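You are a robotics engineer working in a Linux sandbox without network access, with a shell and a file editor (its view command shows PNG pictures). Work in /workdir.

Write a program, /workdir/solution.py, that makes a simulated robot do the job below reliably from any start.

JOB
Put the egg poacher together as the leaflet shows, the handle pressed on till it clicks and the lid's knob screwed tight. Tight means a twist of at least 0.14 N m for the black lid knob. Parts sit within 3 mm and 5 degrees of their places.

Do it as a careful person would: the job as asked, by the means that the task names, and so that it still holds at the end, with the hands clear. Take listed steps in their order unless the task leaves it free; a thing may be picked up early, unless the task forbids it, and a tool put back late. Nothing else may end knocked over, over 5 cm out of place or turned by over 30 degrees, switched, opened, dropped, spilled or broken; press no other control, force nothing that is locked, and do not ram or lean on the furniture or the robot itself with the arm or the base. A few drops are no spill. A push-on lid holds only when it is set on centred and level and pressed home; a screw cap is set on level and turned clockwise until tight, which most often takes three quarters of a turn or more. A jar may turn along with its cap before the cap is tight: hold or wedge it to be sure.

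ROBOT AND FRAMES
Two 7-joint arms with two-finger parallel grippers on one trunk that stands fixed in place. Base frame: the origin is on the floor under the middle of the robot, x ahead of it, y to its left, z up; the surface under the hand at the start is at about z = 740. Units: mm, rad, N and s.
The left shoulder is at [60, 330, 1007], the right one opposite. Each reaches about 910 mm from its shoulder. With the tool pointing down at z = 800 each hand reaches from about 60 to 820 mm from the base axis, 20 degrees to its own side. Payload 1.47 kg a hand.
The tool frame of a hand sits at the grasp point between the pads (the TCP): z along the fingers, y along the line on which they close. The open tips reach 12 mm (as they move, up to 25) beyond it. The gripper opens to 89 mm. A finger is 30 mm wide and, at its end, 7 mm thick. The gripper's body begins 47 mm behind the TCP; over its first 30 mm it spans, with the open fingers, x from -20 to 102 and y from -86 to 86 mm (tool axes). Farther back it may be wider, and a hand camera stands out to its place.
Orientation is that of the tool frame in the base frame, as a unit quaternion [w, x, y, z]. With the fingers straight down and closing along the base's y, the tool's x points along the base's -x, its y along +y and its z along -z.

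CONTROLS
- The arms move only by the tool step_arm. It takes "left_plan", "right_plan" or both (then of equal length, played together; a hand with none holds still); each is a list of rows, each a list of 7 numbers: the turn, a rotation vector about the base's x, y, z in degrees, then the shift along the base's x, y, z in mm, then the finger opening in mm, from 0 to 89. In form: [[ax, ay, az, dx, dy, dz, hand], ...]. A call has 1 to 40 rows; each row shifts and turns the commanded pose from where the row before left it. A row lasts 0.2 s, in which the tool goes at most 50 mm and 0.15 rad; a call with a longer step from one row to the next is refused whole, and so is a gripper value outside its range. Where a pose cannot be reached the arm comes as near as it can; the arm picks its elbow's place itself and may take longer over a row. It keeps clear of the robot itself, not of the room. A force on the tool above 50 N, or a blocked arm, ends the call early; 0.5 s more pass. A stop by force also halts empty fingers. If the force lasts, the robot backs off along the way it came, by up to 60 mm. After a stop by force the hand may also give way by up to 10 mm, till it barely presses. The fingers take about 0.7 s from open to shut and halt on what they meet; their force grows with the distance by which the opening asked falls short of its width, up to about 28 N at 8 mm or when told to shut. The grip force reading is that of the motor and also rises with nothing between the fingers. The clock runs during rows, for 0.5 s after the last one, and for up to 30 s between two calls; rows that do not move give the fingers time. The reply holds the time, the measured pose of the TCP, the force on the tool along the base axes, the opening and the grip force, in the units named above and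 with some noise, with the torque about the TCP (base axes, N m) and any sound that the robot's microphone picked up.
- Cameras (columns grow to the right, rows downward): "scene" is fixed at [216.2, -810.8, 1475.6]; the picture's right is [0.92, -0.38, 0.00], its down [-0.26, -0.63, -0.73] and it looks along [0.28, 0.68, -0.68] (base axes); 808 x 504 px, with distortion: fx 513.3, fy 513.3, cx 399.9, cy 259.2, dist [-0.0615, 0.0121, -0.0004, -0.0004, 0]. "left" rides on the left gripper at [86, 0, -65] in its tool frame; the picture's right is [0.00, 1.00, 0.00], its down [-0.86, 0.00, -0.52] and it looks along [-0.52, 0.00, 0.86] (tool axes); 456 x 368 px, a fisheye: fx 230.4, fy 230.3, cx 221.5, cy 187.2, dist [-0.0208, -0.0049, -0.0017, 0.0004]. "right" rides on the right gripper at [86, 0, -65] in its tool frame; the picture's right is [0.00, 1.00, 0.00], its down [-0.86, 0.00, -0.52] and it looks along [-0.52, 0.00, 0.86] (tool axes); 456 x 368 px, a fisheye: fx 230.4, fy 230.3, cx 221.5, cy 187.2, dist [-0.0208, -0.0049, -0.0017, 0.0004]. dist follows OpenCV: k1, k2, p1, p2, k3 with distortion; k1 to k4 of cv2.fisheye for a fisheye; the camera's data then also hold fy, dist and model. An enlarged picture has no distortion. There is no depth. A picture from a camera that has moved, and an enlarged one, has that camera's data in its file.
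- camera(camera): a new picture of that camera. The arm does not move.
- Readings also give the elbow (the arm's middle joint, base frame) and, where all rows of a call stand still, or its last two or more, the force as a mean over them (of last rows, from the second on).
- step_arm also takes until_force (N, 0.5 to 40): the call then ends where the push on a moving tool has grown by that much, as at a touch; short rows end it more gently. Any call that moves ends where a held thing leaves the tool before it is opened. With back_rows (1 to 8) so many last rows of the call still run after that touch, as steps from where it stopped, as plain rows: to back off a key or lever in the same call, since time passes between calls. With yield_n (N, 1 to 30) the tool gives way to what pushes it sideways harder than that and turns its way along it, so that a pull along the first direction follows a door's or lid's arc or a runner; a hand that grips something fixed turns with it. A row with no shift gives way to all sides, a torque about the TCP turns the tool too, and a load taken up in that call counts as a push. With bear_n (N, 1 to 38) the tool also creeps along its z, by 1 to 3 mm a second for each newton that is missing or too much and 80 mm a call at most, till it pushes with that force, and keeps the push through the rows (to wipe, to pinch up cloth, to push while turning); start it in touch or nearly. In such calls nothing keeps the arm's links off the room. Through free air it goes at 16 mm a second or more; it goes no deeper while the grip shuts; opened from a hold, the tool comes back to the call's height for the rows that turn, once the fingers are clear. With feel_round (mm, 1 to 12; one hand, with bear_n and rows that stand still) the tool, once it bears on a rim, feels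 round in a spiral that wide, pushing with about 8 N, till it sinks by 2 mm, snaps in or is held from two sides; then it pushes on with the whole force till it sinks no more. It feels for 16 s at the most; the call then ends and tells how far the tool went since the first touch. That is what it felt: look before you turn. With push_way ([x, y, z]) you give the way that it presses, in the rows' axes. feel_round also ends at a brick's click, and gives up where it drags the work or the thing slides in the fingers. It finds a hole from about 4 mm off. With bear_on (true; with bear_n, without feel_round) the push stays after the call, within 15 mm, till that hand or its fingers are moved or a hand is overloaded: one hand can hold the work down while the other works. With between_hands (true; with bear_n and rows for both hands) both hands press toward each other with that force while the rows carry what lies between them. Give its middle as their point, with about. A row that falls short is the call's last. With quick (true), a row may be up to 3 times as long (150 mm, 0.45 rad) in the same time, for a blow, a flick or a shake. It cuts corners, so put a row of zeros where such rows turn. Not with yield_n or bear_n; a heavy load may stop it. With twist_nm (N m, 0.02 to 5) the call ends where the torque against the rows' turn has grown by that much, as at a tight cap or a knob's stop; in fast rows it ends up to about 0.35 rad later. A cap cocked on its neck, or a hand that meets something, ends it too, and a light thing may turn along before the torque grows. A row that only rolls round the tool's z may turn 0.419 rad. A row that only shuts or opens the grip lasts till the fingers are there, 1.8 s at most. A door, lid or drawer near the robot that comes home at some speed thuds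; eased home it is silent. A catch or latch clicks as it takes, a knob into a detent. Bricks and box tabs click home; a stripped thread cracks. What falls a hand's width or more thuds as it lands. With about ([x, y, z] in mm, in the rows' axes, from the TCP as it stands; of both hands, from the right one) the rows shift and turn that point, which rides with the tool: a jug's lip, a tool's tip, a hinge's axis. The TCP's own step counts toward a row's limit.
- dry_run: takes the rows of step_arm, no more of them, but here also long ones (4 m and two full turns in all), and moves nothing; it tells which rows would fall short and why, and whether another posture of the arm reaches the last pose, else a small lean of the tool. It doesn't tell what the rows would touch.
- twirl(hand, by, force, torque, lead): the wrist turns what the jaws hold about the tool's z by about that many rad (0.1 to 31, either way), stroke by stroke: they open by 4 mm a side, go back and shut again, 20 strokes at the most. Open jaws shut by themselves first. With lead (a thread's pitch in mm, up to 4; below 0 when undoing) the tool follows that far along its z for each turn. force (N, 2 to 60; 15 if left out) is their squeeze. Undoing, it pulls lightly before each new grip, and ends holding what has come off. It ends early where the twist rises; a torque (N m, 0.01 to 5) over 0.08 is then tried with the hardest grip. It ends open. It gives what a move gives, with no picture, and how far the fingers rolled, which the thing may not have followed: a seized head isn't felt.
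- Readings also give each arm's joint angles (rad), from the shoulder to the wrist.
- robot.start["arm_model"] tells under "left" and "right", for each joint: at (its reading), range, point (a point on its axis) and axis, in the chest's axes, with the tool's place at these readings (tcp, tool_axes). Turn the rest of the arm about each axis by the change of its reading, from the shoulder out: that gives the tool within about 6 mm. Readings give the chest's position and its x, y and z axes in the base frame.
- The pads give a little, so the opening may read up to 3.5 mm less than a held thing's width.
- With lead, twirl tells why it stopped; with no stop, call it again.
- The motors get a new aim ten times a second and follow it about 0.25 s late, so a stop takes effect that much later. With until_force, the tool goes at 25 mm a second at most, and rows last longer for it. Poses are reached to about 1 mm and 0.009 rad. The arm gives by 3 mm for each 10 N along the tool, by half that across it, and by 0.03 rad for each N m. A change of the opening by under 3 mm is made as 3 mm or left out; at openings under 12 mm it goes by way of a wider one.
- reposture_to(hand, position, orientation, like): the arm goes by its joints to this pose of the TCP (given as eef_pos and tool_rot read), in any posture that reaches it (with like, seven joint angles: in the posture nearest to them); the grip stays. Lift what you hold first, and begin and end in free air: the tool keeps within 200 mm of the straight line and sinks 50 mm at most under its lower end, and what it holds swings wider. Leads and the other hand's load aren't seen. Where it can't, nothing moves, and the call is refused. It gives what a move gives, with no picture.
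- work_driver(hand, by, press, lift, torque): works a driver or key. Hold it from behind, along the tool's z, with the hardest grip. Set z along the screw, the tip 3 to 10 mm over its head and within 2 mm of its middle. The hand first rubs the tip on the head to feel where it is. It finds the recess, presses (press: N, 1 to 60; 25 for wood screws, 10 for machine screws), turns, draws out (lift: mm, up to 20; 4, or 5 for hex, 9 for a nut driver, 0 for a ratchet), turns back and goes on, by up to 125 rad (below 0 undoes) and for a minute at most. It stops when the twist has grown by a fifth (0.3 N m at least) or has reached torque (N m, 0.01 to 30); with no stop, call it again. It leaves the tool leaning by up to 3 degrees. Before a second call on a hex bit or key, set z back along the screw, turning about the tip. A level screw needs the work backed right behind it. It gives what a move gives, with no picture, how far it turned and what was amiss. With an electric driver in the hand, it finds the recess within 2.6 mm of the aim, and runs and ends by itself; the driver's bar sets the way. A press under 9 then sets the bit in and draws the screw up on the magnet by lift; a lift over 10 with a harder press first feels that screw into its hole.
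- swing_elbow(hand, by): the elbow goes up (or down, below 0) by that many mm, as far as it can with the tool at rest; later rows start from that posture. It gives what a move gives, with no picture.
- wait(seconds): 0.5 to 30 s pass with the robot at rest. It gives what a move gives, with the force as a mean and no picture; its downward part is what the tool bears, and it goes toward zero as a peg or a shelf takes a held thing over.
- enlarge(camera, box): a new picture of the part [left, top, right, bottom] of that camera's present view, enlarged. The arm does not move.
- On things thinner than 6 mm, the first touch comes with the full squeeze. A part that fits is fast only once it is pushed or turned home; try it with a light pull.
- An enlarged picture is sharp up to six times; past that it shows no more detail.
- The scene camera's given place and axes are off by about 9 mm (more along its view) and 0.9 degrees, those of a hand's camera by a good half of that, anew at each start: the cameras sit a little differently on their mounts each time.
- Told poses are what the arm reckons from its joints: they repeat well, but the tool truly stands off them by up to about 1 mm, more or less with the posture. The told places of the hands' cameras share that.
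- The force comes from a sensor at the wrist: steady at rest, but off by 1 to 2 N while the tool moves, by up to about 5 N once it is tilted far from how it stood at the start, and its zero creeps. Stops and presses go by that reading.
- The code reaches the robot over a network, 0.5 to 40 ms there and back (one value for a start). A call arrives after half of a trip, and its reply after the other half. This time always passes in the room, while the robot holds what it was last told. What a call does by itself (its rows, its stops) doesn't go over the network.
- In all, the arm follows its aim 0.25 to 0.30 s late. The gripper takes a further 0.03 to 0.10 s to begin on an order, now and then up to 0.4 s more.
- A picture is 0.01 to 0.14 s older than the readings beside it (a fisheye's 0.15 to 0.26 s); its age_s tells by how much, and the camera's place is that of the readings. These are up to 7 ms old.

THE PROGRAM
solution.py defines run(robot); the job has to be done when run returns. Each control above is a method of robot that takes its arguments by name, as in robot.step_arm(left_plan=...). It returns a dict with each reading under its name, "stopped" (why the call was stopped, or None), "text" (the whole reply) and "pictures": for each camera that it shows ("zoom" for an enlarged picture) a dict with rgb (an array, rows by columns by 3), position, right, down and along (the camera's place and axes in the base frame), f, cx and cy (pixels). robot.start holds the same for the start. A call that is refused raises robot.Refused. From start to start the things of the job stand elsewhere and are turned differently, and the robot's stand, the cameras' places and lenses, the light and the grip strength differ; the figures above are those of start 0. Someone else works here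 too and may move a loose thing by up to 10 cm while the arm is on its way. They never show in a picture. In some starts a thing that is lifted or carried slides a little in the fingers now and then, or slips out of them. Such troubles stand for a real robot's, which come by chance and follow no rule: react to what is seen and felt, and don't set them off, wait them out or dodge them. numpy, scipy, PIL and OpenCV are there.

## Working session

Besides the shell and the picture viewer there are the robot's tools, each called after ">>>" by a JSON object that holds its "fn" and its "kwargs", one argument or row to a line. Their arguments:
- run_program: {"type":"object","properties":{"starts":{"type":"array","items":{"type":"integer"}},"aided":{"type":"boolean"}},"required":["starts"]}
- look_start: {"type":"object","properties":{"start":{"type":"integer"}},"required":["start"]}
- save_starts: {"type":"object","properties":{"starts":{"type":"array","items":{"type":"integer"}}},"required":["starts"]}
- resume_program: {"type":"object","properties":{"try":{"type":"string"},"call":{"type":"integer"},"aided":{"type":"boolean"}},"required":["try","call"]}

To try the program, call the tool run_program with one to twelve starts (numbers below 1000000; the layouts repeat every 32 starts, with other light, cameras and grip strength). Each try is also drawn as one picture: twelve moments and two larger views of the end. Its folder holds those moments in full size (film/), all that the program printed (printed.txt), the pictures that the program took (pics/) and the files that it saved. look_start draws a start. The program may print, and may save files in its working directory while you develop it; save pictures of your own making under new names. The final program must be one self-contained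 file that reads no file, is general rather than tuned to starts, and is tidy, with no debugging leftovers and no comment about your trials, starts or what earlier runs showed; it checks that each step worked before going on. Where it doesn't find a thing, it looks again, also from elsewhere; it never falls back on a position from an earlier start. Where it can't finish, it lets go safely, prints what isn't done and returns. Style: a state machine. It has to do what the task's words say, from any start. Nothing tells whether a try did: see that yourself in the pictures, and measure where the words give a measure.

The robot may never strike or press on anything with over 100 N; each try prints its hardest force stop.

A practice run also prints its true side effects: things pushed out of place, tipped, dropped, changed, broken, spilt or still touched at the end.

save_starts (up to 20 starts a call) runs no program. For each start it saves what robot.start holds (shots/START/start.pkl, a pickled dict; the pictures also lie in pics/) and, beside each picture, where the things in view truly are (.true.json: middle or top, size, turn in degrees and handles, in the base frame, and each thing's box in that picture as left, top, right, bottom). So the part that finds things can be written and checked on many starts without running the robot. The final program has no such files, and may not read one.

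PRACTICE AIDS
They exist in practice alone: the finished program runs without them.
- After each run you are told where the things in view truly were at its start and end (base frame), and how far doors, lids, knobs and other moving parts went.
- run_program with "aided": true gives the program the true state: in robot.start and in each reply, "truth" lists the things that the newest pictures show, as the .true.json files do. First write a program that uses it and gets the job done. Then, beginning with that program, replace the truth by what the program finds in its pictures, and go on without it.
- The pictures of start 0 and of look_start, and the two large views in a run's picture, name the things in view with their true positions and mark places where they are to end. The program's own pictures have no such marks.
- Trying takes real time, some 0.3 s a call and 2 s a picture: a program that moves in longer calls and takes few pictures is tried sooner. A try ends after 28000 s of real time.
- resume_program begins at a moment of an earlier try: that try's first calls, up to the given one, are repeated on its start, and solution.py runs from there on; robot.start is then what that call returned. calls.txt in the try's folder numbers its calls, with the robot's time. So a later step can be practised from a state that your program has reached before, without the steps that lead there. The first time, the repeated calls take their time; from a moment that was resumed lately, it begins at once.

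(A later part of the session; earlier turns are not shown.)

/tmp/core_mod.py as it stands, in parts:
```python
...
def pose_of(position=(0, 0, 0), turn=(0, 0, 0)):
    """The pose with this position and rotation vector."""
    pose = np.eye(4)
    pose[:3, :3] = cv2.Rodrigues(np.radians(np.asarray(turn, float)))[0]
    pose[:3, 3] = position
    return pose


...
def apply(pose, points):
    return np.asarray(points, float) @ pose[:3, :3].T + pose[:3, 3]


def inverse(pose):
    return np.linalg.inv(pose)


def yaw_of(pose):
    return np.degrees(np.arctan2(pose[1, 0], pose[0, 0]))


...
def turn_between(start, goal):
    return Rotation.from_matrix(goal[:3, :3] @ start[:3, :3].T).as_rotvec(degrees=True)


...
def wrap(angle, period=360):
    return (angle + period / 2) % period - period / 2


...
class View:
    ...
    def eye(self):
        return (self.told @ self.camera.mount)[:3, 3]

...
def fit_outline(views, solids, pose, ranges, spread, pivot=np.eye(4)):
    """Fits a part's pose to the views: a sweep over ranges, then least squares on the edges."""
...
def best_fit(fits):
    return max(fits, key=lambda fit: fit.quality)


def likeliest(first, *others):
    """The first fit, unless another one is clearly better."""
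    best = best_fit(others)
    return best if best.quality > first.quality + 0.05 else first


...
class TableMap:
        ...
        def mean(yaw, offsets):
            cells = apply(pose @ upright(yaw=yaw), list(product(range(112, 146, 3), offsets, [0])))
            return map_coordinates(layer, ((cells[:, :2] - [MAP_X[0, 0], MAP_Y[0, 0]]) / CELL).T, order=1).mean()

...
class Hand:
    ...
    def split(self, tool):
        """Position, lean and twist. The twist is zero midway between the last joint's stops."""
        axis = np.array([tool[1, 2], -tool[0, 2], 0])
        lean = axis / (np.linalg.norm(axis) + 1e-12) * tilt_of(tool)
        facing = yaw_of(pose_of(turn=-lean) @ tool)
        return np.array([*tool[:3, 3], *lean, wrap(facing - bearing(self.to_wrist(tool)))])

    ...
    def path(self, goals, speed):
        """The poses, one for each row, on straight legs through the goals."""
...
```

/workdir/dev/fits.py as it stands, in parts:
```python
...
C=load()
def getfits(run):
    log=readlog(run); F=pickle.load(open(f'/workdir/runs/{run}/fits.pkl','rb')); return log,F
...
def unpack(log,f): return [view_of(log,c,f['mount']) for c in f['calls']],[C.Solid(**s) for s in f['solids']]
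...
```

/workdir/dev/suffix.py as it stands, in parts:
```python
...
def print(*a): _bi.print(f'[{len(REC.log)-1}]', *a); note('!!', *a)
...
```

View /tmp/m.png

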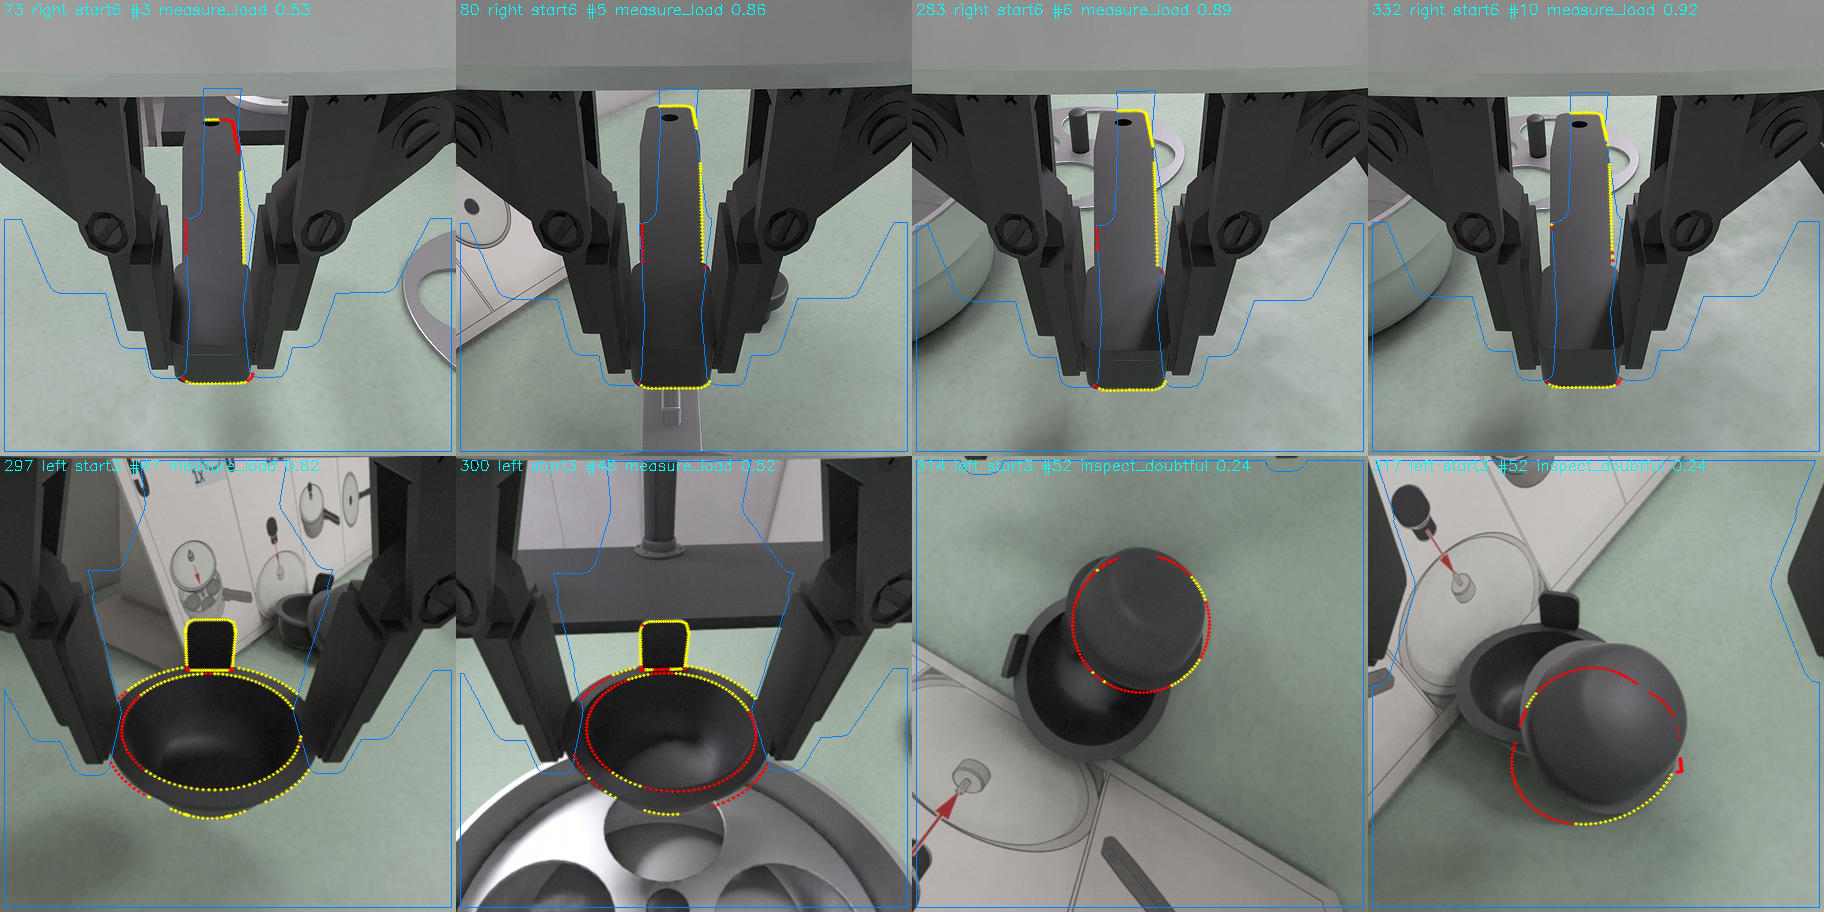

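```bash
cd /workdir/dev; cat > t_slide.py <<'EOF'
from fits import *
import glob,os
from multiprocessing import Pool
np.set_printoptions(precision=1,suppress=True,linewidth=200)
KEY={'pan':'poaching pan','lid':'poacher lid','rack':'rack','handle':'handle','cup':'poaching cup','knob':'knob'}
KIND={k.name:k for k in C.PARTS}
def err(v,kind,pose):
    T=[t for t in v.truth or [] if KEY[kind.name] in t['name']]
    if not T: return np.full(4,np.nan)
    c=C.apply(pose,[{'handle':68.7}.get(kind.name,0),0,{'handle':9,'rack':16,'cup':21.6,'lid':26.7,'knob':14}[kind.name]])
    t=min(T,key=lambda t:np.linalg.norm(t['centre']-c)); e=(c-t['centre'])@v.tool[:3,:3]
    return np.array([*e,C.wrap(C.yaw_of(pose)-t['yaw'],kind.symmetry) if kind.symmetry else 0])
def work(run):
    log,F=getfits(run); out=[]; nominal=None
    for i,f in enumerate(F):
        if f['who']=='confirm' and not (i and F[i-1]['who']=='measure_load' and f['kind']=='lid' and F[i-1]['kind']=='knob'): nominal=None
        if f['who']!='measure_load': continue
        (v,),solids=unpack(log,f); kind=KIND[f['kind']]; first=nominal is None
        if first: nominal=C.inverse(v.tool)@f['start']
        pose=v.tool@nominal; pads=C.inverse(nominal)@C.pose_of((0,0,15)); spin={C.CUP:1,C.RACK:1,C.HANDLE:.2}.get(kind,0)
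        kept=C.fit_outline([v],solids,pose,(2,0,0,0,0,0),(3,.5,1,.5,2,1.5*spin),pads)
        slid=[C.fit_outline([v],solids,pose,r,(8,.5,8,3,8,8*spin),pads) for r in C.SLIDES if spin==1 or not r[5]]
        s=C.best_fit(slid)
        def mv(p):
            d=C.inverse(pads)@C.inverse(pose)@p@pads; return np.r_[d[:3,3],C.turn_between(np.eye(4),d)]
        out.append(dict(run=run,i=i,kind=kind.name,first=first,nom=err(v,kind,pose),qk=kept.quality,ek=err(v,kind,kept.pose),qs=s.quality,es=err(v,kind,s.pose),mk=mv(kept.pose),ms=mv(s.pose),n=kept.visible,used=err(v,kind,f['pose'])))
    return out
if __name__=='__main__':
    runs=[d.split('/')[-1] for g in sys.argv[1:] for d in sorted(glob.glob('/workdir/runs/'+g)) if os.path.exists(d+'/fits.pkl')]
    R=sum(Pool(2).map(work,runs),[]); pickle.dump(R,open('/tmp/slide.pkl','wb'))
    print(len(R))
    for r in R:
        if r['qs']>r['qk']+.05 or np.abs(r['nom'][[0,2]]).max()>2.5 or r['qk']<.5:
            print(r['run'],r['i'],r['kind'],'1st' if r['first'] else '2nd','nom',r['nom'],f"kept {r['qk']:.2f}",r['ek'],f"slid {r['qs']:.2f}",r['es'],'mv',r['ms'])
EOF
time python3 t_slide.py '02[0-5]*'
```

```text
760
020_start10 5 handle 2nd nom [-0.5  0.3 -0.1  0. ] kept 0.77 [-1.2  1.  -0.8  0.1] slid 0.98 [-0.5  1.4 -0.4  0.7] mv [-0.1  0.2 -1.1  0.   0.7 -0.7]
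020_start12 5 handle 2nd nom [ 0.1  0.8 -0.1 -0.6] kept 0.46 [-0.9  0.9  0.1 -0.6] slid 1.00 [-0.4  2.2 -0.8 -1.6] mv [-0.5  0.2 -0.6  0.4  0.1  1. ]
020_start13 39 cup 2nd nom [ 0.6  0.8  3.  -5. ] kept 0.39 [-1.6  0.5  3.6 -5.1] slid 0.75 [-0.5  0.2  1.3  0.5] mv [-1.1 -0.6 -1.8  4.7  1.1 -5. ]
020_start13 41 cup 2nd nom [ 1.1  0.7  2.8 -5.7] kept 0.40 [-1.2  0.4  3.1 -5.5] slid 0.68 [-0.3  0.2  1.1 -0.3] mv [-1.4 -0.5 -1.8  4.5  1.1 -4.9]
020_start13 43 cup 2nd nom [ 0.3  0.7  2.9 -5.7] kept 0.33 [-1.8  0.4  3.2 -6. ] slid 0.58 [-0.2  0.3  0.6 -0.2] mv [-0.5 -0.4 -2.3  3.4  1.1 -5.1]
020_start13 45 cup 2nd nom [ 0.5  0.4  2.1 -5.3] kept 0.44 [-2.5  0.1  2.1 -5.7] slid 0.70 [-1.6 -0.5  0.7 -7.4] mv [-2.2 -0.8 -1.5  3.3  0.4  2.6]
020_start14 9 handle 2nd nom [ 0.1 -0.6 -4.3  0.2] kept 0.69 [ 0.2 -0.7 -3.7  0.2] slid 0.97 [-1.  -1.  -1.1  0.5] mv [-0.9 -0.1  1.2 -0.  -1.7 -0.3]
020_start14 35 cup 1st nom [-4.   1.   0.5 -0.3] kept 0.58 [-1.2  1.3 -0.  -1.1] slid 0.73 [-1.4  1.4  0.2 -0.4] mv [ 2.7  0.5 -0.4  1.8 -3.1 -0.3]
020_start14 36 cup 2nd nom [-3.3  0.4  0.5 -1. ] kept 0.54 [-0.4  0.1  0.7 -0.6] slid 0.82 [ 1.5  0.7 -0.3 -0.6] mv [ 4.9  0.3 -0.8  1.8 -2.8 -0.6]
020_start14 63 knob 2nd nom [ 2.6  0.1 -0.4  0. ] kept 0.99 [ 2.6  0.1 -0.7  0. ] slid 0.99 [ 2.7  0.1 -0.8  0. ] mv [ 0.2 -0.  -0.5 -0.  -0.2  0. ]
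020_start2 8 handle 2nd nom [ 0.3 -0.6 -4.3  0.1] kept 0.59 [ 0.  -0.6 -3.7  0.1] slid 1.00 [-0.3 -0.   0.3 -0.3] mv [-0.2  0.1  0.8  0.  -3.3  0.4]
020_start4 3 handle 1st nom [0.2 0.2 0.2 0.3] kept 0.77 [ 0.  -0.4 -0.6  0. ] slid 0.84 [-0.1 -0.3 -1.9 -0. ] mv [-0.2 -0.2 -0.3  0.1 -1.5  0.3]
021_start32 26 cup 2nd nom [ 0.  -1.2  1.7 -9.9] kept 0.49 [-0.  -0.6  1.8 -9.8] slid 0.62 [ 0.1 -0.7  1.5 -0.7] mv [ 0.1  0.5 -0.2 -0.8  0.3 -9.2]
021_start32 51 lid 2nd nom [ 0.6  1.  -3.5  0. ] kept 0.35 [-0.3  1.1 -3.3  0. ] slid 0.95 [-0.3  0.7  0.6  0. ] mv [-0.9 -0.2  4.1  0.5  0.2 -0. ]
021_start33 34 cup 1st nom [-2.2  0.3  0.6 -0. ] kept 0.42 [-1.5 -0.4  0.6 -0.1] slid 0.59 [-5.6 -0.1  4.4 -3.6] mv [-3.4 -0.3  3.9  1.1 -2.9  3.7]
021_start33 35 cup 2nd nom [-2.6  1.2  0.1  0.3] kept 0.31 [-1.8  1.  -0.   0.2] slid 0.58 [-6.6  0.7  4.8 -1.3] mv [-3.9 -0.4  4.8  1.2 -3.7  1.9]
021_start35 12 handle 2nd nom [ 0.1  0.6 -4.   0.3] kept 0.77 [-0.2  1.  -3.9  0.3] slid 0.99 [0.4 1.4 0.2 0.8] mv [-0.1  0.3 -0.1  0.2  3.6 -0.5]
021_start35 25 cup 1st nom [-1.   0.2  1.7  0.3] kept 0.59 [-1.2 -0.   1.6 -0.8] slid 0.81 [-1.7 -0.1  1.3  0.2] mv [-0.8 -0.3 -0.5 -2.6  0.3  0. ]
021_start35 26 cup 2nd nom [-1.  -0.7  1.6  0.1] kept 0.50 [-2.5 -0.4  1.1  0.4] slid 0.73 [-1.8 -0.   0.7  0.9] mv [-0.7  0.6 -0.9 -3.1  0.1 -0.8]
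021_start36 5 handle 2nd nom [ 0.8  0.1 -0.1  0.2] kept 0.43 [ 0.5  0.1 -0.1  0.2] slid 0.44 [ 0.7  0.2 -0.3  0.3] mv [-0.1  0.  -0.3  0.1  0.1 -0.1]
021_start36 11 rack 2nd nom [ 1.3 -0.4 -5.5 -0.6] kept 0.68 [ 3.1  0.1 -2.6  0.1] slid 0.88 [ 1.8 -0.1 -0.4 -0.1] mv [ 0.5  0.3  5.1  0.6 -0.1 -0.4]
021_start36 65 knob 1st nom [0.5 0.9 0.7 0. ] kept 0.33 [0.5 1.  0.7 0. ] slid 0.84 [1.2 1.7 0.5 0. ] mv [ 1.   0.4 -0.2 -3.2 -2.   0. ]
021_start36 66 knob 2nd nom [-0.   0.4  0.7  0. ] kept 0.39 [0.1 0.6 0.7 0. ] slid 0.89 [1.2 1.2 0.4 0. ] mv [ 1.5  0.4 -0.3 -3.1 -3.  -0. ]
021_start37 5 handle 2nd nom [ 1.  -0.2 -4.   0.1] kept 1.00 [ 1.7 -0.   0.8 -0. ] slid 1.00 [ 0.9  0.   1.7 -0.1] mv [ 0.3  0.   1.3 -0.1 -3.7  0.1]
021_start37 11 rack 2nd nom [ 0.3 -0.  -3.9 -0.2] kept 0.89 [ 0.7 -0.4 -0.5 -0.6] slid 0.91 [ 0.6 -0.5 -0.2 -0.5] mv [ 0.2 -0.4  3.7 -0.3 -1.   0.3]
021_start37 47 lid 2nd nom [ 0.8  0.6 -4.6  0. ] kept 0.35 [-0.   0.6 -4.4  0. ] slid 0.95 [ 0.2  0.3 -0.1  0. ] mv [-0.6 -0.2  4.5  0.2  0.1  0. ]
021_start38 3 handle 1st nom [-0.  -0.1 -0.3  0. ] kept 0.79 [ 0.1  0.6 -0.6  0.2] slid 0.86 [1.1 0.9 0.3 0.6] mv [ 1.   0.3 -1.3  0.2  1.5 -0.6]
021_start39 48 cup 2nd nom [-1.3  0.7  1.3  0.1] kept 0.64 [-1.3  0.9  1.1  0.2] slid 0.71 [-1.7  0.7  1.9 -0.4] mv [-0.4 -0.   0.6 -0.8 -1.6  0.5]
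021_start40 25 cup 1st nom [-0.8 -0.2  0.5 -0. ] kept 0.71 [-0.2 -0.8  0.8  0.1] slid 0.77 [-0.5 -0.7  1.5  0.4] mv [ 0.3 -0.5  1.   0.2 -1.2 -0.4]
021_start41 19 cup 2nd nom [ 0.9 -0.5  1.7 -5.2] kept 0.61 [-0.6 -0.4  1.8 -4.9] slid 0.76 [-0.7 -0.4  1.9 -0.2] mv [-1.6  0.   0.2 -0.1  0.1 -5. ]
021_start41 21 cup 2nd nom [ 0.3 -1.1  1.1 -5. ] kept 0.57 [-1.  -1.   1.1 -5. ] slid 0.73 [-1.1 -1.   1.   0. ] mv [-1.4  0.1 -0.1 -0.   0.2 -5. ]
021_start41 23 cup 2nd nom [ 0.9 -1.2  1.1 -4.7] kept 0.60 [-0.5 -1.3  1.1 -4.5] slid 0.76 [-0.5 -1.3  1.2  0.1] mv [-1.4 -0.1  0.1  0.1  0.3 -4.8]
021_start41 25 cup 2nd nom [ 0.7 -1.6  1.3 -9.4] kept 0.71 [-0.7 -1.   1.1 -9.3] slid 0.83 [-0.7 -1.   1.1  0.2] mv [-1.4  0.5 -0.2 -0.3  0.5 -9.5]
021_start41 43 cup 2nd nom [ 0.7 -0.1  2.6  5.3] kept 0.74 [-0.6 -0.2  1.7  5.6] slid 0.77 [-0.3 -0.2  1.3  2.4] mv [-1.1 -0.1 -1.3 -1.9  1.4  2.4]
021_start41 62 cup 2nd nom [0.7 0.5 1.1 5.8] kept 0.50 [0.7 0.4 1.5 5.7] slid 0.60 [-0.2  0.3  2.4  1. ] mv [-0.9 -0.2  1.3 -0.6 -1.3  4.7]
021_start41 69 lid 2nd nom [ 1.3 -0.6 -4.2  0. ] kept 0.47 [ 0.5 -0.7 -3.9  0. ] slid 0.96 [-0.1 -0.7 -0.8  0. ] mv [-1.5 -0.   3.4  0.1  0.4  0. ]
021_start41 70 lid 2nd nom [ 0.6 -0.9 -3.9  0. ] kept 0.47 [-0.2 -0.8 -3.6  0. ] slid 0.96 [-0.7 -0.8 -0.4  0. ] mv [-1.4  0.   3.4 -0.2  0.6  0. ]
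021_start41 71 lid 2nd nom [ 0.7 -0.5 -4.4  0. ] kept 0.45 [ 0.1 -0.5 -4.1  0. ] slid 0.96 [-0.5 -0.5 -0.8  0. ] mv [-1.4  0.   3.6 -0.2  0.8 -0. ]
021_start42 36 cup 2nd nom [-1.4  0.   2.4 -4.4] kept 0.66 [-1.6 -0.3  1.8 -4.6] slid 0.83 [-1.5 -0.2  1.6 -0.1] mv [-0.1 -0.2 -0.7  1.   0.2 -4.4]
021_start42 47 cup 2nd nom [-0.8 -1.4  2.8  0.2] kept 0.60 [-0.7 -1.3  2.2 -0.1] slid 0.90 [-0.2 -0.7  1.8  0.1] mv [ 0.6  0.6 -1.  -3.1 -0.1  0.1]
021_start43 15 rack 2nd nom [-1.7 -0.6 -4.5 -0.8] kept 0.80 [-1.  -1.2 -0.9  0.1] slid 0.85 [-1.3 -1.2 -0.3  0.2] mv [ 0.4 -0.6  4.2  0.3  0.5 -1. ]
021_start43 50 cup 2nd nom [-1.8 -0.5  2.1  0.9] kept 0.40 [-2.5 -0.9  2.2  1. ] slid 0.44 [-0.3 -0.7 -1.8  0.8] mv [ 1.6 -0.2 -3.8 -0.7 -1.   0. ]
021_start43 61 lid 2nd nom [ 0.   0.1 -0.9  0. ] kept 0.88 [-0.1 -0.4 -0.4  0. ] slid 0.94 [-0.2 -0.3 -0.2  0. ] mv [-0.5 -0.2  0.7  0.6  1.2  0. ]
021_start43 63 lid 2nd nom [-1.2 -0.5 -5.1  0. ] kept 0.32 [-2.3 -0.5 -4.9  0. ] slid 0.86 [-2.3 -0.6  0.6  0. ] mv [-1.3 -0.1  5.8  0.   1.   0. ]
021_start43 74 knob 1st nom [ 0.5 -0.5  0.7  0. ] kept 0.59 [ 0.8 -0.1  0.6  0. ] slid 0.92 [0.6 0.2 1.  0. ] mv [ 0.4  0.4  0.3 -2.8 -2.5  0. ]
022_start11 10 rack 1st nom [-2.3 -0.3 -3.6 -1.6] kept 0.85 [-1.  -0.3 -0.8 -0.1] slid 0.92 [-1.3 -0.4 -0.1  0. ] mv [ 1.  -0.1  3.5 -0.4  0.2 -1.6]
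022_start11 11 rack 2nd nom [-1.9 -0.1 -7.4 -3. ] kept 0.20 [ 0.4 -0.1 -7.5 -3.1] slid 0.87 [-1.6  0.  -1.1 -0.7] mv [ 0.2  0.1  6.3 -0.3  0.1 -2.3]
022_start11 18 cup 1st nom [-2.7  0.6  0.4 -0.5] kept 0.83 [-2.8  0.8  1.4 -0.5] slid 0.83 [-3.1  0.8  1.8 -0.5] mv [-0.4  0.2  1.4 -0.2  0.1  0. ]
022_start11 19 cup 2nd nom [-2.5  0.1 -0.4 -4. ] kept 0.53 [-2.1  0.3  0.5 -3.9] slid 0.69 [-2.6  0.3  1.1 -0.1] mv [-0.1  0.1  1.5 -0.3  0.2 -3.9]
022_start11 26 cup 2nd nom [-1.2  0.6  0.1 -5.3] kept 0.51 [-0.5  0.5  0.1 -5.3] slid 0.83 [-0.6  0.5  0.5 -0.6] mv [ 0.6 -0.1  0.4 -2.   0.2 -4.7]
022_start13 7 handle 2nd nom [ 4.   0.5 -5.1  0. ] kept 0.44 [ 2.7  0.4 -4.2 -0.1] slid 1.00 [ 0.  -0.3  0.5  0.2] mv [ 1.3 -0.5 -0.3  0.4 -6.6  0. ]
022_start13 13 handle 2nd nom [-1.  -0.1 -9.7  0.6] kept 0.44 [-0.4 -0.1 -9.1  0.7] slid 1.00 [ 0.1 -0.3  0.7  0.6] mv [-0.2 -0.2  1.5 -0.1  7.5 -0. ]
022_start2 10 rack 1st nom [-0.2  0.3 -3.5 -0.9] kept 0.84 [ 0.4  0.4 -1.1 -0.6] slid 0.90 [ 0.3  0.4 -0.7 -0.6] mv [ 0.5  0.1  2.8  0.1 -0.4 -0.2]
022_start2 11 rack 2nd nom [ 0.2  0.1 -7.6 -0.5] kept 0.23 [ 0.9  0.1 -7.  -0.2] slid 0.88 [ 0.7 -0.2 -1.   0.1] mv [ 0.5 -0.3  6.6  0.  -0.4 -0.6]
022_start46 29 cup 1st nom [-2.7 -0.5  0.3 -0.3] kept 0.80 [-3.  -0.7  1.  -0.4] slid 0.80 [-3.1 -0.6  1.1 -0.3] mv [-0.4 -0.2  0.8  0.6  0.4 -0. ]
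022_start46 30 cup 2nd nom [-2.6 -0.6  0.   0.1] kept 0.63 [-2.4 -1.3  0.5  0.4] slid 0.63 [-2.6 -1.3  0.8  0.9] mv [-0.1 -0.6  0.7  0.9  0.2 -0.8]
022_start46 36 cup 2nd nom [-3.3  0.   0.2 -0.7] kept 0.81 [-0.1  0.6  0.1 -0.9] slid 0.77 [ 0.1  0.5  0.1 -7. ] mv [ 3.5  0.4 -0.1 -0.  -1.1  6.4]
022_start46 49 cup 2nd nom [-2.9 -0.2  0.3 -4.1] kept 0.46 [-1.7  0.3  0.5 -3.9] slid 0.61 [-1.6  0.2  0.6 -1.4] mv [ 1.2  0.3  0.3 -1.3  0.1 -2.7]
022_start64 26 cup 2nd nom [ 0.3  0.1  0.6 -4.1] kept 0.54 [ 1.   0.3  0.9 -3.9] slid 0.71 [ 0.1  0.6  1.2 -0.2] mv [-0.2  0.6  0.6  0.6  0.2 -3.9]
022_start64 40 cup 2nd nom [ 2.2 -0.6  0.5  5.8] kept 0.52 [ 0.7 -1.   0.8  5.9] slid 0.63 [ 0.4 -1.   1.   0.9] mv [-1.9 -0.4  0.5 -0.9  0.7  4.9]
022_start65 14 rack 2nd nom [-0.9 -0.3 -5.3 -0.8] kept 0.60 [ 0.3  0.  -2.4 -0.4] slid 0.80 [-0.4  0.1 -0.7 -0.5] mv [ 0.5  0.4  4.6  0.4 -0.1 -0.3]
022_start65 15 rack 2nd nom [-0.8 -0.  -4.8 -1.3] kept 0.57 [ 0.4 -0.2 -3.1 -0.7] slid 0.81 [-0.4  0.3 -0.3 -0.6] mv [ 0.4  0.3  4.5  1.2  1.1 -0.7]
022_start65 21 cup 1st nom [-0.1 -0.7 -0.2 -5.9] kept 0.56 [ 0.4 -0.5  0.3 -5.9] slid 0.78 [-0.4 -0.1  0.7 -0.3] mv [-0.2  0.6  0.9  0.7  0.2 -5.6]
022_start65 22 cup 2nd nom [-1.4 -0.3 -0.5 -8.9] kept 0.50 [-0.7 -0.9 -0.4 -9.1] slid 0.83 [-1.2 -1.1  0.2  0.5] mv [ 0.2 -0.9  0.7  1.2  0.5 -9.3]
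022_start65 29 cup 2nd nom [-1.7 -0.5 -1.5 -0.2] kept 0.66 [ 0.8 -0.2 -0.5  0.1] slid 0.72 [-0.1  0.   0.8  0.1] mv [ 1.5  0.5  2.3 -0.9  0.8 -0.4]
022_start65 54 lid 2nd nom [ 0.4 -0.6 -4.8  0. ] kept 0.36 [ 0.4 -0.5 -4.6  0. ] slid 0.95 [ 0.7 -0.3 -0.2  0. ] mv [ 0.2  0.2  4.6 -0.3  0.3  0. ]
022_start65 61 knob 2nd nom [ 0.3  0.8 -3.7  0. ] kept 0.59 [ 2.8  0.6 -3.5  0. ] slid 1.00 [0.6 0.6 0.1 0. ] mv [ 0.2 -0.1  3.8  0.4 -0.  -0. ]
022_start66 40 cup 2nd nom [ 0.8  0.5  0.3 -4.9] kept 0.42 [ 0.8  1.1  0.2 -4.9] slid 0.75 [-0.1  1.3  1.3  1. ] mv [-1.   0.8  1.  -1.6  0.6 -5.9]
022_start66 47 lid 2nd nom [ 1.6  0.2 -6.9  0. ] kept 0.28 [ 0.7  0.2 -6.8  0. ] slid 0.95 [1.4 0.2 0.4 0. ] mv [-0.1  0.   7.2  0.  -0.2  0. ]
024_start0 3 handle 1st nom [-0.7 -0.5 -0.4  0.5] kept 0.48 [-1.2 -0.4 -0.4  0.5] slid 0.51 [-1.1  0.1 -0.4  0.9] mv [-0.5  0.  -0.2 -0.1  0.1 -0.4]
024_start0 43 cup 2nd nom [-0.6  0.3  0.1 -0.1] kept 0.65 [ 0.9 -0.1 -0.  -0.8] slid 0.77 [ 0.9 -0.3 -0.2 -0.7] mv [ 1.5 -0.5 -0.3  1.6  0.7  0.6]
024_start0 68 cup 1st nom [-2.8  0.5  0.4  0.1] kept 0.85 [-2.3  0.3  1.2  0.1] slid 0.85 [-2.5  0.3  1.4  0.1] mv [ 0.3 -0.2  1.   0.1  0.1  0.1]
024_start5 3 handle 1st nom [-0.4 -0.1 -0.8 -0.6] kept 0.89 [ 0.6  0.3 -0.6 -0.7] slid 1.00 [-0.6  0.9  0.2 -1.3] mv [-0.2  0.2  1.1  0.1  0.1  0.7]
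024_start6 3 handle 1st nom [-0.5  0.3 -0.6  0.2] kept 0.58 [-0.6  1.   0.1  0.3] slid 0.73 [-3.5  1.1 -1.4  0.6] mv [-2.9  0.3  3.8  0.1 -3.8 -0.5]
024_start7 5 handle 2nd nom [ 1.  -0.1 -5.2  0.3] kept 0.59 [ 1.9 -0.2 -4.   0.3] slid 1.00 [1.2 0.3 0.4 0. ] mv [ 0.6  0.   1.2  0.1 -3.6  0.3]
024_start7 22 rack 2nd nom [-1.4 -0.8 -5.4 -1.2] kept 0.27 [ 0.4 -0.9 -4.5 -0.5] slid 0.85 [-0.5 -1.6 -0.4  0.1] mv [ 0.8 -0.8  5.  -0.   0.1 -1.3]
024_start7 43 cup 2nd nom [-0.   0.1  1.6 -4.7] kept 0.41 [-2.3  0.3  1.6 -2.3] slid 0.66 [-2.6 -0.6  2.1 -1.6] mv [-2.6 -0.6  0.5  2.9  1.  -3. ]
025_start0 3 handle 1st nom [ 0.1 -0.6  0.4  0.5] kept 0.73 [-0.1 -0.1 -0.3  0.6] slid 0.97 [ 0.6  0.7 -0.9  1.4] mv [ 0.6  0.3 -1.1  0.6 -0.2 -0.9]
025_start0 26 cup 1st nom [ -2.9  -0.   -7.8 179.2] kept 0.54 [ -2.5  -0.4  -7.8 179.2] slid 0.68 [ -2.   -1.   -8.5 178.7] mv [ 1.5 -0.5 -0.8 -1.6  2.   0.5]
025_start0 30 cup 1st nom [-2.5  0.3 -8.4 -0. ] kept 0.84 [-1.4  0.6 -8.8 -7.3] slid 0.89 [ -1.4   0.6  -8.8 -10.5] mv [ 1.2  0.1 -0.4  1.   0.1  0.6]
025_start0 56 cup 2nd nom [ 0.6  0.3 -0.  -0. ] kept 0.49 [ 1.  -0.5 -0.4  1.2] slid 0.56 [ 2.  -0.1 -0.8  2.5] mv [ 1.3 -0.3 -0.8  2.1  1.4 -2.3]
025_start0 77 knob 1st nom [ 7.2 -0.1  0.5  0. ] kept 0.95 [8.7 0.4 0.6 0. ] slid 1.00 [8.8 0.4 0.4 0. ] mv [1.5 0.5 0.2 0.8 2.2 0. ]
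025_start0 85 knob 1st nom [8.2 0.1 2.1 0. ] kept 1.00 [ 8.9 -0.4  2.4  0. ] slid 1.00 [ 8.7 -0.3  2.6  0. ] mv [ 0.3 -0.4  0.7 -0.3  1.7 -0. ]
025_start1 9 handle 2nd nom [-0.8 -0.9 -0.3 -0.4] kept 0.56 [-0.4 -0.5  0.  -0.4] slid 0.98 [-1.1  0.3  0.6  0.3] mv [-0.3  0.4  1.   0.2 -0.1 -0.7]
025_start1 30 cup 1st nom [ -1.7  -0.   -8.9 179. ] kept 0.90 [ -1.6  -0.4  -8.9 179.4] slid 0.91 [  -1.6   -0.5   -8.9 -177.6] mv [ 0.  -0.1  0.1 -0.   0.  -3.4]
025_start1 34 cup 1st nom [-1.  -0.3 -8.4 -8.7] kept 0.87 [ -1.1   0.2  -8.  -31.1] slid 0.86 [ -1.2  -0.   -7.9 -37.5] mv [-0.2  0.   0.5  0.4  0.3  2.7]
025_start1 51 cup 1st nom [-1.   0.4  0.2 -0. ] kept 0.55 [ 0.2  1.1  0.3 -0.2] slid 0.62 [ 0.2  0.9  0.7 -2.7] mv [ 1.2  0.5  0.5 -2.1  0.6  2.4]
025_start1 75 lid 1st nom [2.7 0.5 0.4 0. ] kept 0.72 [1.7 0.3 0.9 0. ] slid 0.72 [1.4 0.3 0.8 0. ] mv [-1.5 -0.1  0.4  0.2  1.   0. ]
025_start1 91 knob 1st nom [ 5.3 -0.2  1.2  0. ] kept 0.38 [ 6.7 -0.2  1.3  0. ] slid 0.42 [ 7.  -0.1  1.2  0. ] mv [ 1.7  0.1  0.1  0.  -0.   0. ]
025_start3 2 knob 1st nom [ 0.1 -0.6 -0.3  0. ] kept 0.73 [ 0.3 -1.2 -0.5  0. ] slid 0.94 [ 0.9 -1.3 -1.1  0. ] mv [ 0.6 -0.3 -0.8  2.4  1.4 -0. ]
025_start3 7 handle 1st nom [1.4 0.2 0.1 0.5] kept 0.36 [ 0.8  0.1 -0.3  0.4] slid 0.85 [-3.  -0.8  2.7 -0.1] mv [-4.3 -0.3  4.6  0.  -1.7  0.5]
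025_start5 29 cup 1st nom [-1.7  0.  -8.8  1.4] kept 0.80 [ -2.5   0.3  -8.5 -10.6] slid 0.79 [ -2.6   0.3  -8.2 -15.5] mv [-0.8  0.1  0.6  0.6  0.7  1.2]
025_start5 50 cup 2nd nom [-0.5  0.4  0.8 -5.5] kept 0.37 [-0.1  0.4  0.8 -5.6] slid 0.77 [ 0.2  0.   1.  -0.8] mv [ 0.7 -0.3  0.2  3.3  0.8 -4.7]
025_start5 77 knob 1st nom [ 7.9 -0.1  1.   0. ] kept 0.92 [7.2 0.3 1.1 0. ] slid 0.91 [7.1 0.3 1.1 0. ] mv [-0.8  0.4  0.2  0.2 -0.1 -0. ]
025_start5 85 knob 1st nom [ 7.  -0.6  0.9  0. ] kept 1.00 [ 8.  -1.1  1.3  0. ] slid 0.95 [ 7.7 -1.   1.6  0. ] mv [ 0.7 -0.5  0.7 -0.2  0.  -0. ]
025_start6 3 handle 1st nom [0.4 0.5 0.2 0.3] kept 0.41 [0.3 1.2 1.1 0.4] slid 0.53 [-3.   0.9  4.9  0.4] mv [-3.5  0.2  4.5  0.4  0.2 -0.2]
025_start6 6 handle 2nd nom [0.2 1.  0.1 0.4] kept 0.79 [-1.2  1.6  0.3  0.5] slid 0.88 [-6.1  1.3  4.3  0.3] mv [-6.2  0.4  6.2  0.2 -1.7  0.1]
025_start6 25 cup 1st nom [-0.1  0.8 -0.4  0. ] kept 0.69 [ 0.7 -0.4 -0.4  0.7] slid 0.76 [-2.2  0.   2.   2.1] mv [-2.1 -0.7  2.4  1.2 -0.2 -2. ]
025_start6 29 cup 1st nom [ -3.6   0.8  -7.3 -15.7] kept 0.85 [ -2.3   0.6  -7.1 -14. ] slid 0.86 [ -2.3   0.4  -6.9 -11.6] mv [ 1.4 -0.1  0.5 -1.6  0.5  0.2]
025_start6 65 lid 1st nom [-0.2  0.3  0.3  0. ] kept 0.81 [-0.1 -0.1  0.5  0. ] slid 0.87 [0.2 0.  0.7 0. ] mv [ 0.5 -0.2  0.4  0.4 -0.3 -0. ]
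025_start6 79 knob 1st nom [-0.7  0.8  0.3  0. ] kept 0.27 [-0.7  1.   0.3  0. ] slid 0.84 [-0.4  1.8 -0.2  0. ] mv [ 0.   0.5 -0.4 -3.9  2.3  0. ]
025_start6 83 knob 1st nom [9.7 0.3 0.8 0. ] kept 0.31 [10.4  0.4  0.9  0. ] slid 0.58 [7.8 0.6 3.7 0. ] mv [-1.8  0.3  2.7 -0.1 -0.8 -0. ]
025_start6 87 knob 1st nom [-1.6 -0.2 -0.1  0. ] kept 0.76 [-1.3  0.3 -0.1  0. ] slid 0.91 [-1.   0.4 -0.4  0. ] mv [ 0.3  0.4 -0.3 -2.4  1.9 -0. ]
025_start6 91 knob 1st nom [0.4 0.6 0.6 0. ] kept 0.27 [0.  0.8 0.6 0. ] slid 0.30 [-1.1  0.8  1.6  0. ] mv [-1.6  0.2  1.   0.  -2.7  0. ]
025_start7 22 cup 2nd nom [-2.9  0.6  1.5  2. ] kept 0.56 [-1.9  0.6  1.3  1.8] slid 0.88 [-1.3  0.1  0.4  2.4] mv [ 1.5 -0.4 -1.1  2.5 -0.3 -0.9]
025_start7 58 cup 2nd nom [ 0.5  0.4  0.9 -6.3] kept 0.67 [ 0.9  0.1  1.  -6.4] slid 0.83 [ 0.8  0.1  1.  -0.2] mv [ 0.3 -0.2  0.1 -0.1  0.1 -6.1]
025_start7 88 lid 2nd nom [-0.2  0.  -3.4  0. ] kept 0.31 [ 1.9  0.1 -2.9  0. ] slid 0.91 [-1.6 -0.2  0.4  0. ] mv [-1.3 -0.2  3.7  0.4 -0.3 -0. ]
real	1m38.562s
user	3m8.658s
sys	0m2.793s
```

```bash
cd /workdir/dev; cat > t_slide2.py <<'EOF'
from t_slide import *
V={'cur':(((7,0,11,0,0,0),(4,0,3,0,14,0),(3,0,3,0,0,14)),8,3,2),
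   'x2':(((2,0,11,0,0,0),(2,0,2,0,14,0),(2,0,2,0,0,14)),1.5,3,2),
   'x1':(((1,0,11,0,0,0),(1,0,1,0,14,0),(1,0,1,0,0,14)),.7,3,2),
   'x1z':(((1,0,11,0,0,0),(1.5,0,1,0,14,0),(1.5,0,1,0,0,14)),1,3,3)}
def work(run):
    log,F=getfits(run); out=[]; held=None
    for i,f in enumerate(F):
        if f['who']=='confirm' and not (i and F[i-1]['who']=='measure_load' and f['kind']=='lid' and F[i-1]['kind']=='knob'): held=None
        if f['who']!='measure_load': continue
        (v,),solids=unpack(log,f); kind=KIND[f['kind']]; first=held is None
        if first: held={k:C.inverse(v.tool)@f['start'] for k in V}; nominal=held['cur']; bad=abs(err(v,kind,f['start'])[[0,2]]).max()>5.2
        if bad: continue
        r=dict(run=run,i=i,kind=kind.name,first=first,nom=err(v,kind,v.tool@nominal))
        for k,(slides,sx,kx,kr) in V.items():
            pose=v.tool@held[k]; pads=C.inverse(held[k])@C.pose_of((0,0,15)); spin={C.CUP:1,C.RACK:1,C.HANDLE:.2}.get(kind,0)
            kept=C.fit_outline([v],solids,pose,(kr,0,0,0,0,0),(kx,.5,1,.5,2,1.5*spin),pads)
            slid=[C.fit_outline([v],solids,pose,r_,(sx,.5,8 if k!='x1z' else r_[2]*.7,3,8,8*spin),pads) for r_ in slides if spin==1 or not r_[5]]
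            fit=C.likeliest(kept,*slid); held[k]=C.inverse(v.tool)@fit.pose; r[k]=(fit.quality,err(v,kind,fit.pose))
        out.append(r)
    return out
if __name__=='__main__':
    runs=[d.split('/')[-1] for g in sys.argv[1:] for d in sorted(glob.glob('/workdir/runs/'+g)) if os.path.exists(d+'/fits.pkl')]
    R=sum(Pool(2).map(work,runs,1),[]); pickle.dump(R,open('/tmp/slide2.pkl','wb'))
    for kind in KIND:
        for k in V:
            E=np.array([r[k][1] for r in R if r['kind']==kind and not r['first']]); E=E[~np.isnan(E[:,0])]; q=[r[k][0] for r in R if r['kind']==kind]
            print(kind,k,len(E),'rms',np.sqrt((E**2).mean(0)).round(2).tolist(),'max',abs(E).max(0),'n>2.5',(abs(E)>2.5).sum(0),'q',np.sort(q)[:4].round(2).tolist())
EOF
time python3 t_slide2.py '02[0-5]*'
```

```text
lid cur 61 rms [1.1, 0.62, 0.44, 0.0] max [2.4 1.7 0.9 0. ] n>2.5 [0 0 0 0] q [0.72, 0.74, 0.78, 0.78]
lid x2 61 rms [1.09, 0.62, 0.43, 0.0] max [2.4 1.7 0.9 0. ] n>2.5 [0 0 0 0] q [0.72, 0.74, 0.78, 0.78]
lid x1 61 rms [1.06, 0.62, 0.43, 0.0] max [2.4 1.7 1.  0. ] n>2.5 [0 0 0 0] q [0.72, 0.74, 0.78, 0.78]
lid x1z 61 rms [1.07, 0.62, 0.43, 0.0] max [2.4 1.7 0.9 0. ] n>2.5 [0 0 0 0] q [0.72, 0.74, 0.78, 0.78]
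rack cur 43 rms [0.89, 0.8, 0.82, 0.36] max [2.4 1.9 1.8 0.8] n>2.5 [0 0 0 0] q [0.77, 0.8, 0.81, 0.82]
rack x2 43 rms [0.89, 0.8, 0.82, 0.36] max [2.4 1.9 1.8 0.8] n>2.5 [0 0 0 0] q [0.77, 0.8, 0.81, 0.82]
rack x1 43 rms [0.9, 0.8, 0.82, 0.36] max [2.4 1.9 1.8 0.8] n>2.5 [0 0 0 0] q [0.77, 0.8, 0.81, 0.82]
rack x1z 43 rms [0.89, 0.8, 0.82, 0.36] max [2.4 1.9 1.8 0.8] n>2.5 [0 0 0 0] q [0.77, 0.8, 0.81, 0.82]
handle cur 47 rms [1.29, 0.77, 0.84, 0.43] max [4.9 1.7 3.1 1. ] n>2.5 [2 0 2 0] q [0.48, 0.49, 0.53, 0.73]
handle x2 47 rms [0.86, 0.82, 0.57, 0.45] max [1.9 1.9 1.3 1. ] n>2.5 [0 0 0 0] q [0.47, 0.49, 0.54, 0.58]
handle x1 47 rms [0.86, 0.8, 0.59, 0.42] max [1.9 1.9 1.3 0.9] n>2.5 [0 0 0 0] q [0.46, 0.48, 0.49, 0.58]
handle x1z 47 rms [0.89, 0.8, 0.56, 0.42] max [1.9 1.9 1.3 0.9] n>2.5 [0 0 0 0] q [0.46, 0.48, 0.49, 0.58]
cup cur 181 rms [1.33, 0.87, 1.16, 0.8] max [5.9 2.2 3.9 3.9] n>2.5 [12  0  1  5] q [0.51, 0.52, 0.55, 0.58]
cup x2 181 rms [1.26, 0.86, 1.09, 0.91] max [4.  2.2 2.4 6. ] n>2.5 [11  0  0  5] q [0.47, 0.5, 0.53, 0.55]
cup x1 181 rms [1.24, 0.86, 1.08, 0.88] max [3.  2.2 2.3 6. ] n>2.5 [11  0  0  4] q [0.45, 0.48, 0.53, 0.54]
cup x1z 181 rms [1.23, 0.86, 1.08, 0.92] max [2.9 2.2 2.1 6. ] n>2.5 [10  0  0  5] q [0.43, 0.48, 0.52, 0.55]
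knob cur 34 rms [0.9, 0.76, 0.55, 0.0] max [2.7 1.5 1.2 0. ] n>2.5 [1 0 0 0] q [0.27, 0.84, 0.84, 0.88]
knob x2 34 rms [0.88, 0.75, 0.54, 0.0] max [2.7 1.5 1.2 0. ] n>2.5 [1 0 0 0] q [0.27, 0.83, 0.84, 0.88]
knob x1 34 rms [0.88, 0.75, 0.54, 0.0] max [2.7 1.5 1.2 0. ] n>2.5 [1 0 0 0] q [0.27, 0.84, 0.87, 0.88]
knob x1z 34 rms [0.87, 0.75, 0.54, 0.0] max [2.7 1.5 1.2 0. ] n>2.5 [1 0 0 0] q [0.27, 0.84, 0.85, 0.88]
real	4m54.235s
user	9m32.099s
sys	0m3.722s
```

```bash
cd /workdir/runs; for s in 1 6; do sed -n '/TEST DROP knob 1/,$p' 025_start$s/notes.txt | grep -v "map \[\|==" | cut -c1-170; echo; done; cd ../dev; python3 fits.py 025_start6:79,83,87,91 025_start1:91 021_start36:65 021_start43:74 025_start3:2 -c 4
```

```text
[596] !! SET_KNOB: TEST DROP knob 1
[621] tilted [('black lid knob', [521.0, 268.0, 756.0], 68)]
[624]   fit#88 inspect knob q 0.28 n 95 moved [-2.8 -0.3  0. ] [ 0.   0.  -0.2] err [-1.3 -0.8 -2. ] tilt 68/0
[624] !! SET_KNOB: the knob is not where it was expected
[629]   fit#89 inspect_doubtful knob q 0.87 n 272 moved [-8.3 -1.1  0. ] [ 0.  0. -9.] err [-6.2  2.7 -2. ] yaw 75.0 tilt 68/0
[629] knob righting left f180 p-10 a-7 s0 -> [430.  60.] yaw -150
[633]   fit#90 confirm knob q 1.00 n 110 moved [1.  0.7 0. ] [0. 0. 0.] err [-5.   2.6 -2. ] yaw 75.0 tilt 68/0
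[640]   fit#91 measure_load knob q 0.38 n 53 moved [-1.3  0.1 -0.4] [-0. -0.  0.] err [3.8 2.3 5.2] yaw 53.2 tilt 1/70
[642] put at 4.3
[670] tilted [('black lid knob', [521.0, 268.0, 756.0], 68)]
[675]   fit#92 inspect knob q 1.00 n 95 moved [-2.  -1.4  0. ] [0.  0.  0.2] err [-0.5 -0.9  0. ]
[675] knob direct 0.2 right f120 p0 a0 s0 -> [582. -30.] yaw -17
[680]   fit#93 measure_pan pan q 0.97 n 389 moved [-1.7  0.6  0. ] [ 0.   0.  -0.7] err [1.5 1.3 0. ] yaw -0.7
[684]   fit#94 confirm knob q 0.99 n 116 moved [1.  1.3 0. ] [ 0.  0. -0.] err [0.5 0.4 0. ]
[689]   fit#95 measure_load knob q 1.00 n 78 moved [0.3 0.7 0.2] [-0.  -0.2  0. ] err [ 0.5  0.6 -0.5]
[697] !! SET_KNOB: TEST DROP knob 0
[725] tilted [('black lid knob', [606.0, -249.0, 754.0], 180)]
[727]   fit#96 inspect knob q 0.25 n 95 moved [ 1.4 -3.5  0. ] [0.  0.  0.1] err [ 2.9 -2.   0. ] tilt 180/0
[727] !! SET_KNOB: the knob is not where it was expected
[732]   fit#97 inspect_doubtful knob q 0.96 n 222 moved [-2.5  0.9  0. ] [0.  0.  1.7] err [-0.5 -0.2  0. ] yaw -1.3 tilt 180/0
[732] knob righting right f180 p-20 a-7 s0 -> [490.  90.] yaw 150
[736]   fit#98 confirm knob q 0.97 n 133 moved [1.2 0.4 0. ] [0. 0. 0.] err [-0.3  1.   0. ] yaw -1.3 tilt 180/0
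[743]   fit#99 measure_load knob q 1.00 n 99 moved [-0.2  0.1  0.7] [-0.  -0.5 -0. ] err [ 0.2 -0.5 -0.2] yaw -18.4 tilt 95/85
[745] put at 4.7
[776] tilted [('black lid knob', [477.0, 98.0, 823.0], 95), ('black lid knob', [472.0, 115.0, 756.0], 70)]
[780]   fit#100 inspect knob q 0.28 n 95 moved [-3.7 -1.   0. ] [0.  0.  0.1] err [ 1.8 -1.  -2. ] tilt 70/0
[780] !! SET_KNOB: the knob is not where it was expected
[782] !! Not done: the knob is not on; the knob is not tight
[782] !! end; cpu 76

[759] !! SET_KNOB: TEST DROP knob 1
[787] tilted [('black lid knob', [542.0, -341.0, 756.0], 68)]
[789]   fit#80 inspect knob q 0.26 n 95 moved [-1.6 -0.8  0. ] [ 0.   0.  -0.2] err [ 1.4 -2.3 -2. ] tilt 68/0
[789] !! SET_KNOB: the knob is not where it was expected
[794]   fit#81 inspect_doubtful knob q 1.00 n 277 moved [-4.  -0.5  0. ] [0.  0.  7.7] err [ 7. -1. -2.] yaw 138.7 tilt 68/0
[794] knob righting right f180 p-10 a-7 s0 -> [430.  30.] yaw 150
[797]   fit#82 confirm knob q 1.00 n 106 moved [-0.7  0.6  0. ] [0. 0. 0.] err [ 7.8 -1.6 -2. ] yaw 138.7 tilt 68/0
[804]   fit#83 measure_load knob q 0.58 n 62 moved [ 2.5  0.3 -2.5] [ 0.1 -0.8  0. ] err [ 5.8 -4.1  4.9] yaw 163.3 tilt 1/69
[806] put at -0.2
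[836] tilted [('black lid knob', [542.0, -341.0, 756.0], 68)]
[840]   fit#84 inspect knob q 1.00 n 95 moved [-1.4 -1.5  0. ] [0.  0.  0.4] err [-0.9 -0.   0. ]
[840] knob direct 0.2 right f120 p0 a0 s0 -> [580. -35.] yaw -15
[845]   fit#85 measure_pan pan q 0.93 n 381 moved [-0.3 -1.   0. ] [0.  0.  0.7] err [ 0.8 -1.8  0. ] yaw -0.3
[848]   fit#86 confirm knob q 0.99 n 115 moved [ 2.7 -1.1  0. ] [ 0.  0. -0.] err [ 1.8 -1.1  0. ]
[853]   fit#87 measure_load knob q 0.91 n 80 moved [0.6 1.5 0.3] [ 2.9 -1.1 -0. ] err [ 0.9 -0.7  0.4] tilt 0/3
[859] !! SET_KNOB: TEST DROP knob 0
[887] tilted [('black lid knob', [396.0, -446.0, 754.0], 180)]
[889]   fit#88 inspect knob q 0.21 n 95 moved [-7.1 -3.2  0. ] [ 0.   0.  -0.1] err [-0.6  0.3  0. ] tilt 180/0
[889] !! SET_KNOB: the knob is not where it was expected
[893]   fit#89 inspect_doubtful knob q 0.98 n 222 moved [-6.6 -4.6  0. ] [ 0.   0.  -0.9] err [-0.1 -1.1  0. ] yaw -24.9 tilt 180/0
[893] knob righting None
[893] knob relay 0.3 right f0 p0 a0 s0 -> [400.  30.] yaw 30
[897]   fit#90 confirm knob q 0.82 n 118 moved [ 0.6 -0.5  0. ] [ 0.  0. -0.] err [ 0.5 -1.6  0. ] yaw -24.9 tilt 180/0
[904]   fit#91 measure_load knob q 0.27 n 91 moved [-0.4 -0.2  0. ] [-0.  0.  0.] err [ 0.4 -0.7 -0.6] yaw -25.0 tilt 180/0
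[906] put at -0.0
[934] tilted [('black lid knob', [396.0, -446.0, 754.0], 180), ('black lid knob', [400.0, 30.0, 817.0], 180), ('black lid knob', [399.0, 30.0, 754.0], 180)]
[938]   fit#92 inspect knob q 0.23 n 95 moved [-5.6  2.8  0. ] [ 0.   0.  -0.1] err [0.4 2.8 0. ] tilt 180/0
[938] !! SET_KNOB: the knob is not where it was expected
[941] !! Not done: the knob is not on; the knob is not tight
[941] !! end; cpu 66
```

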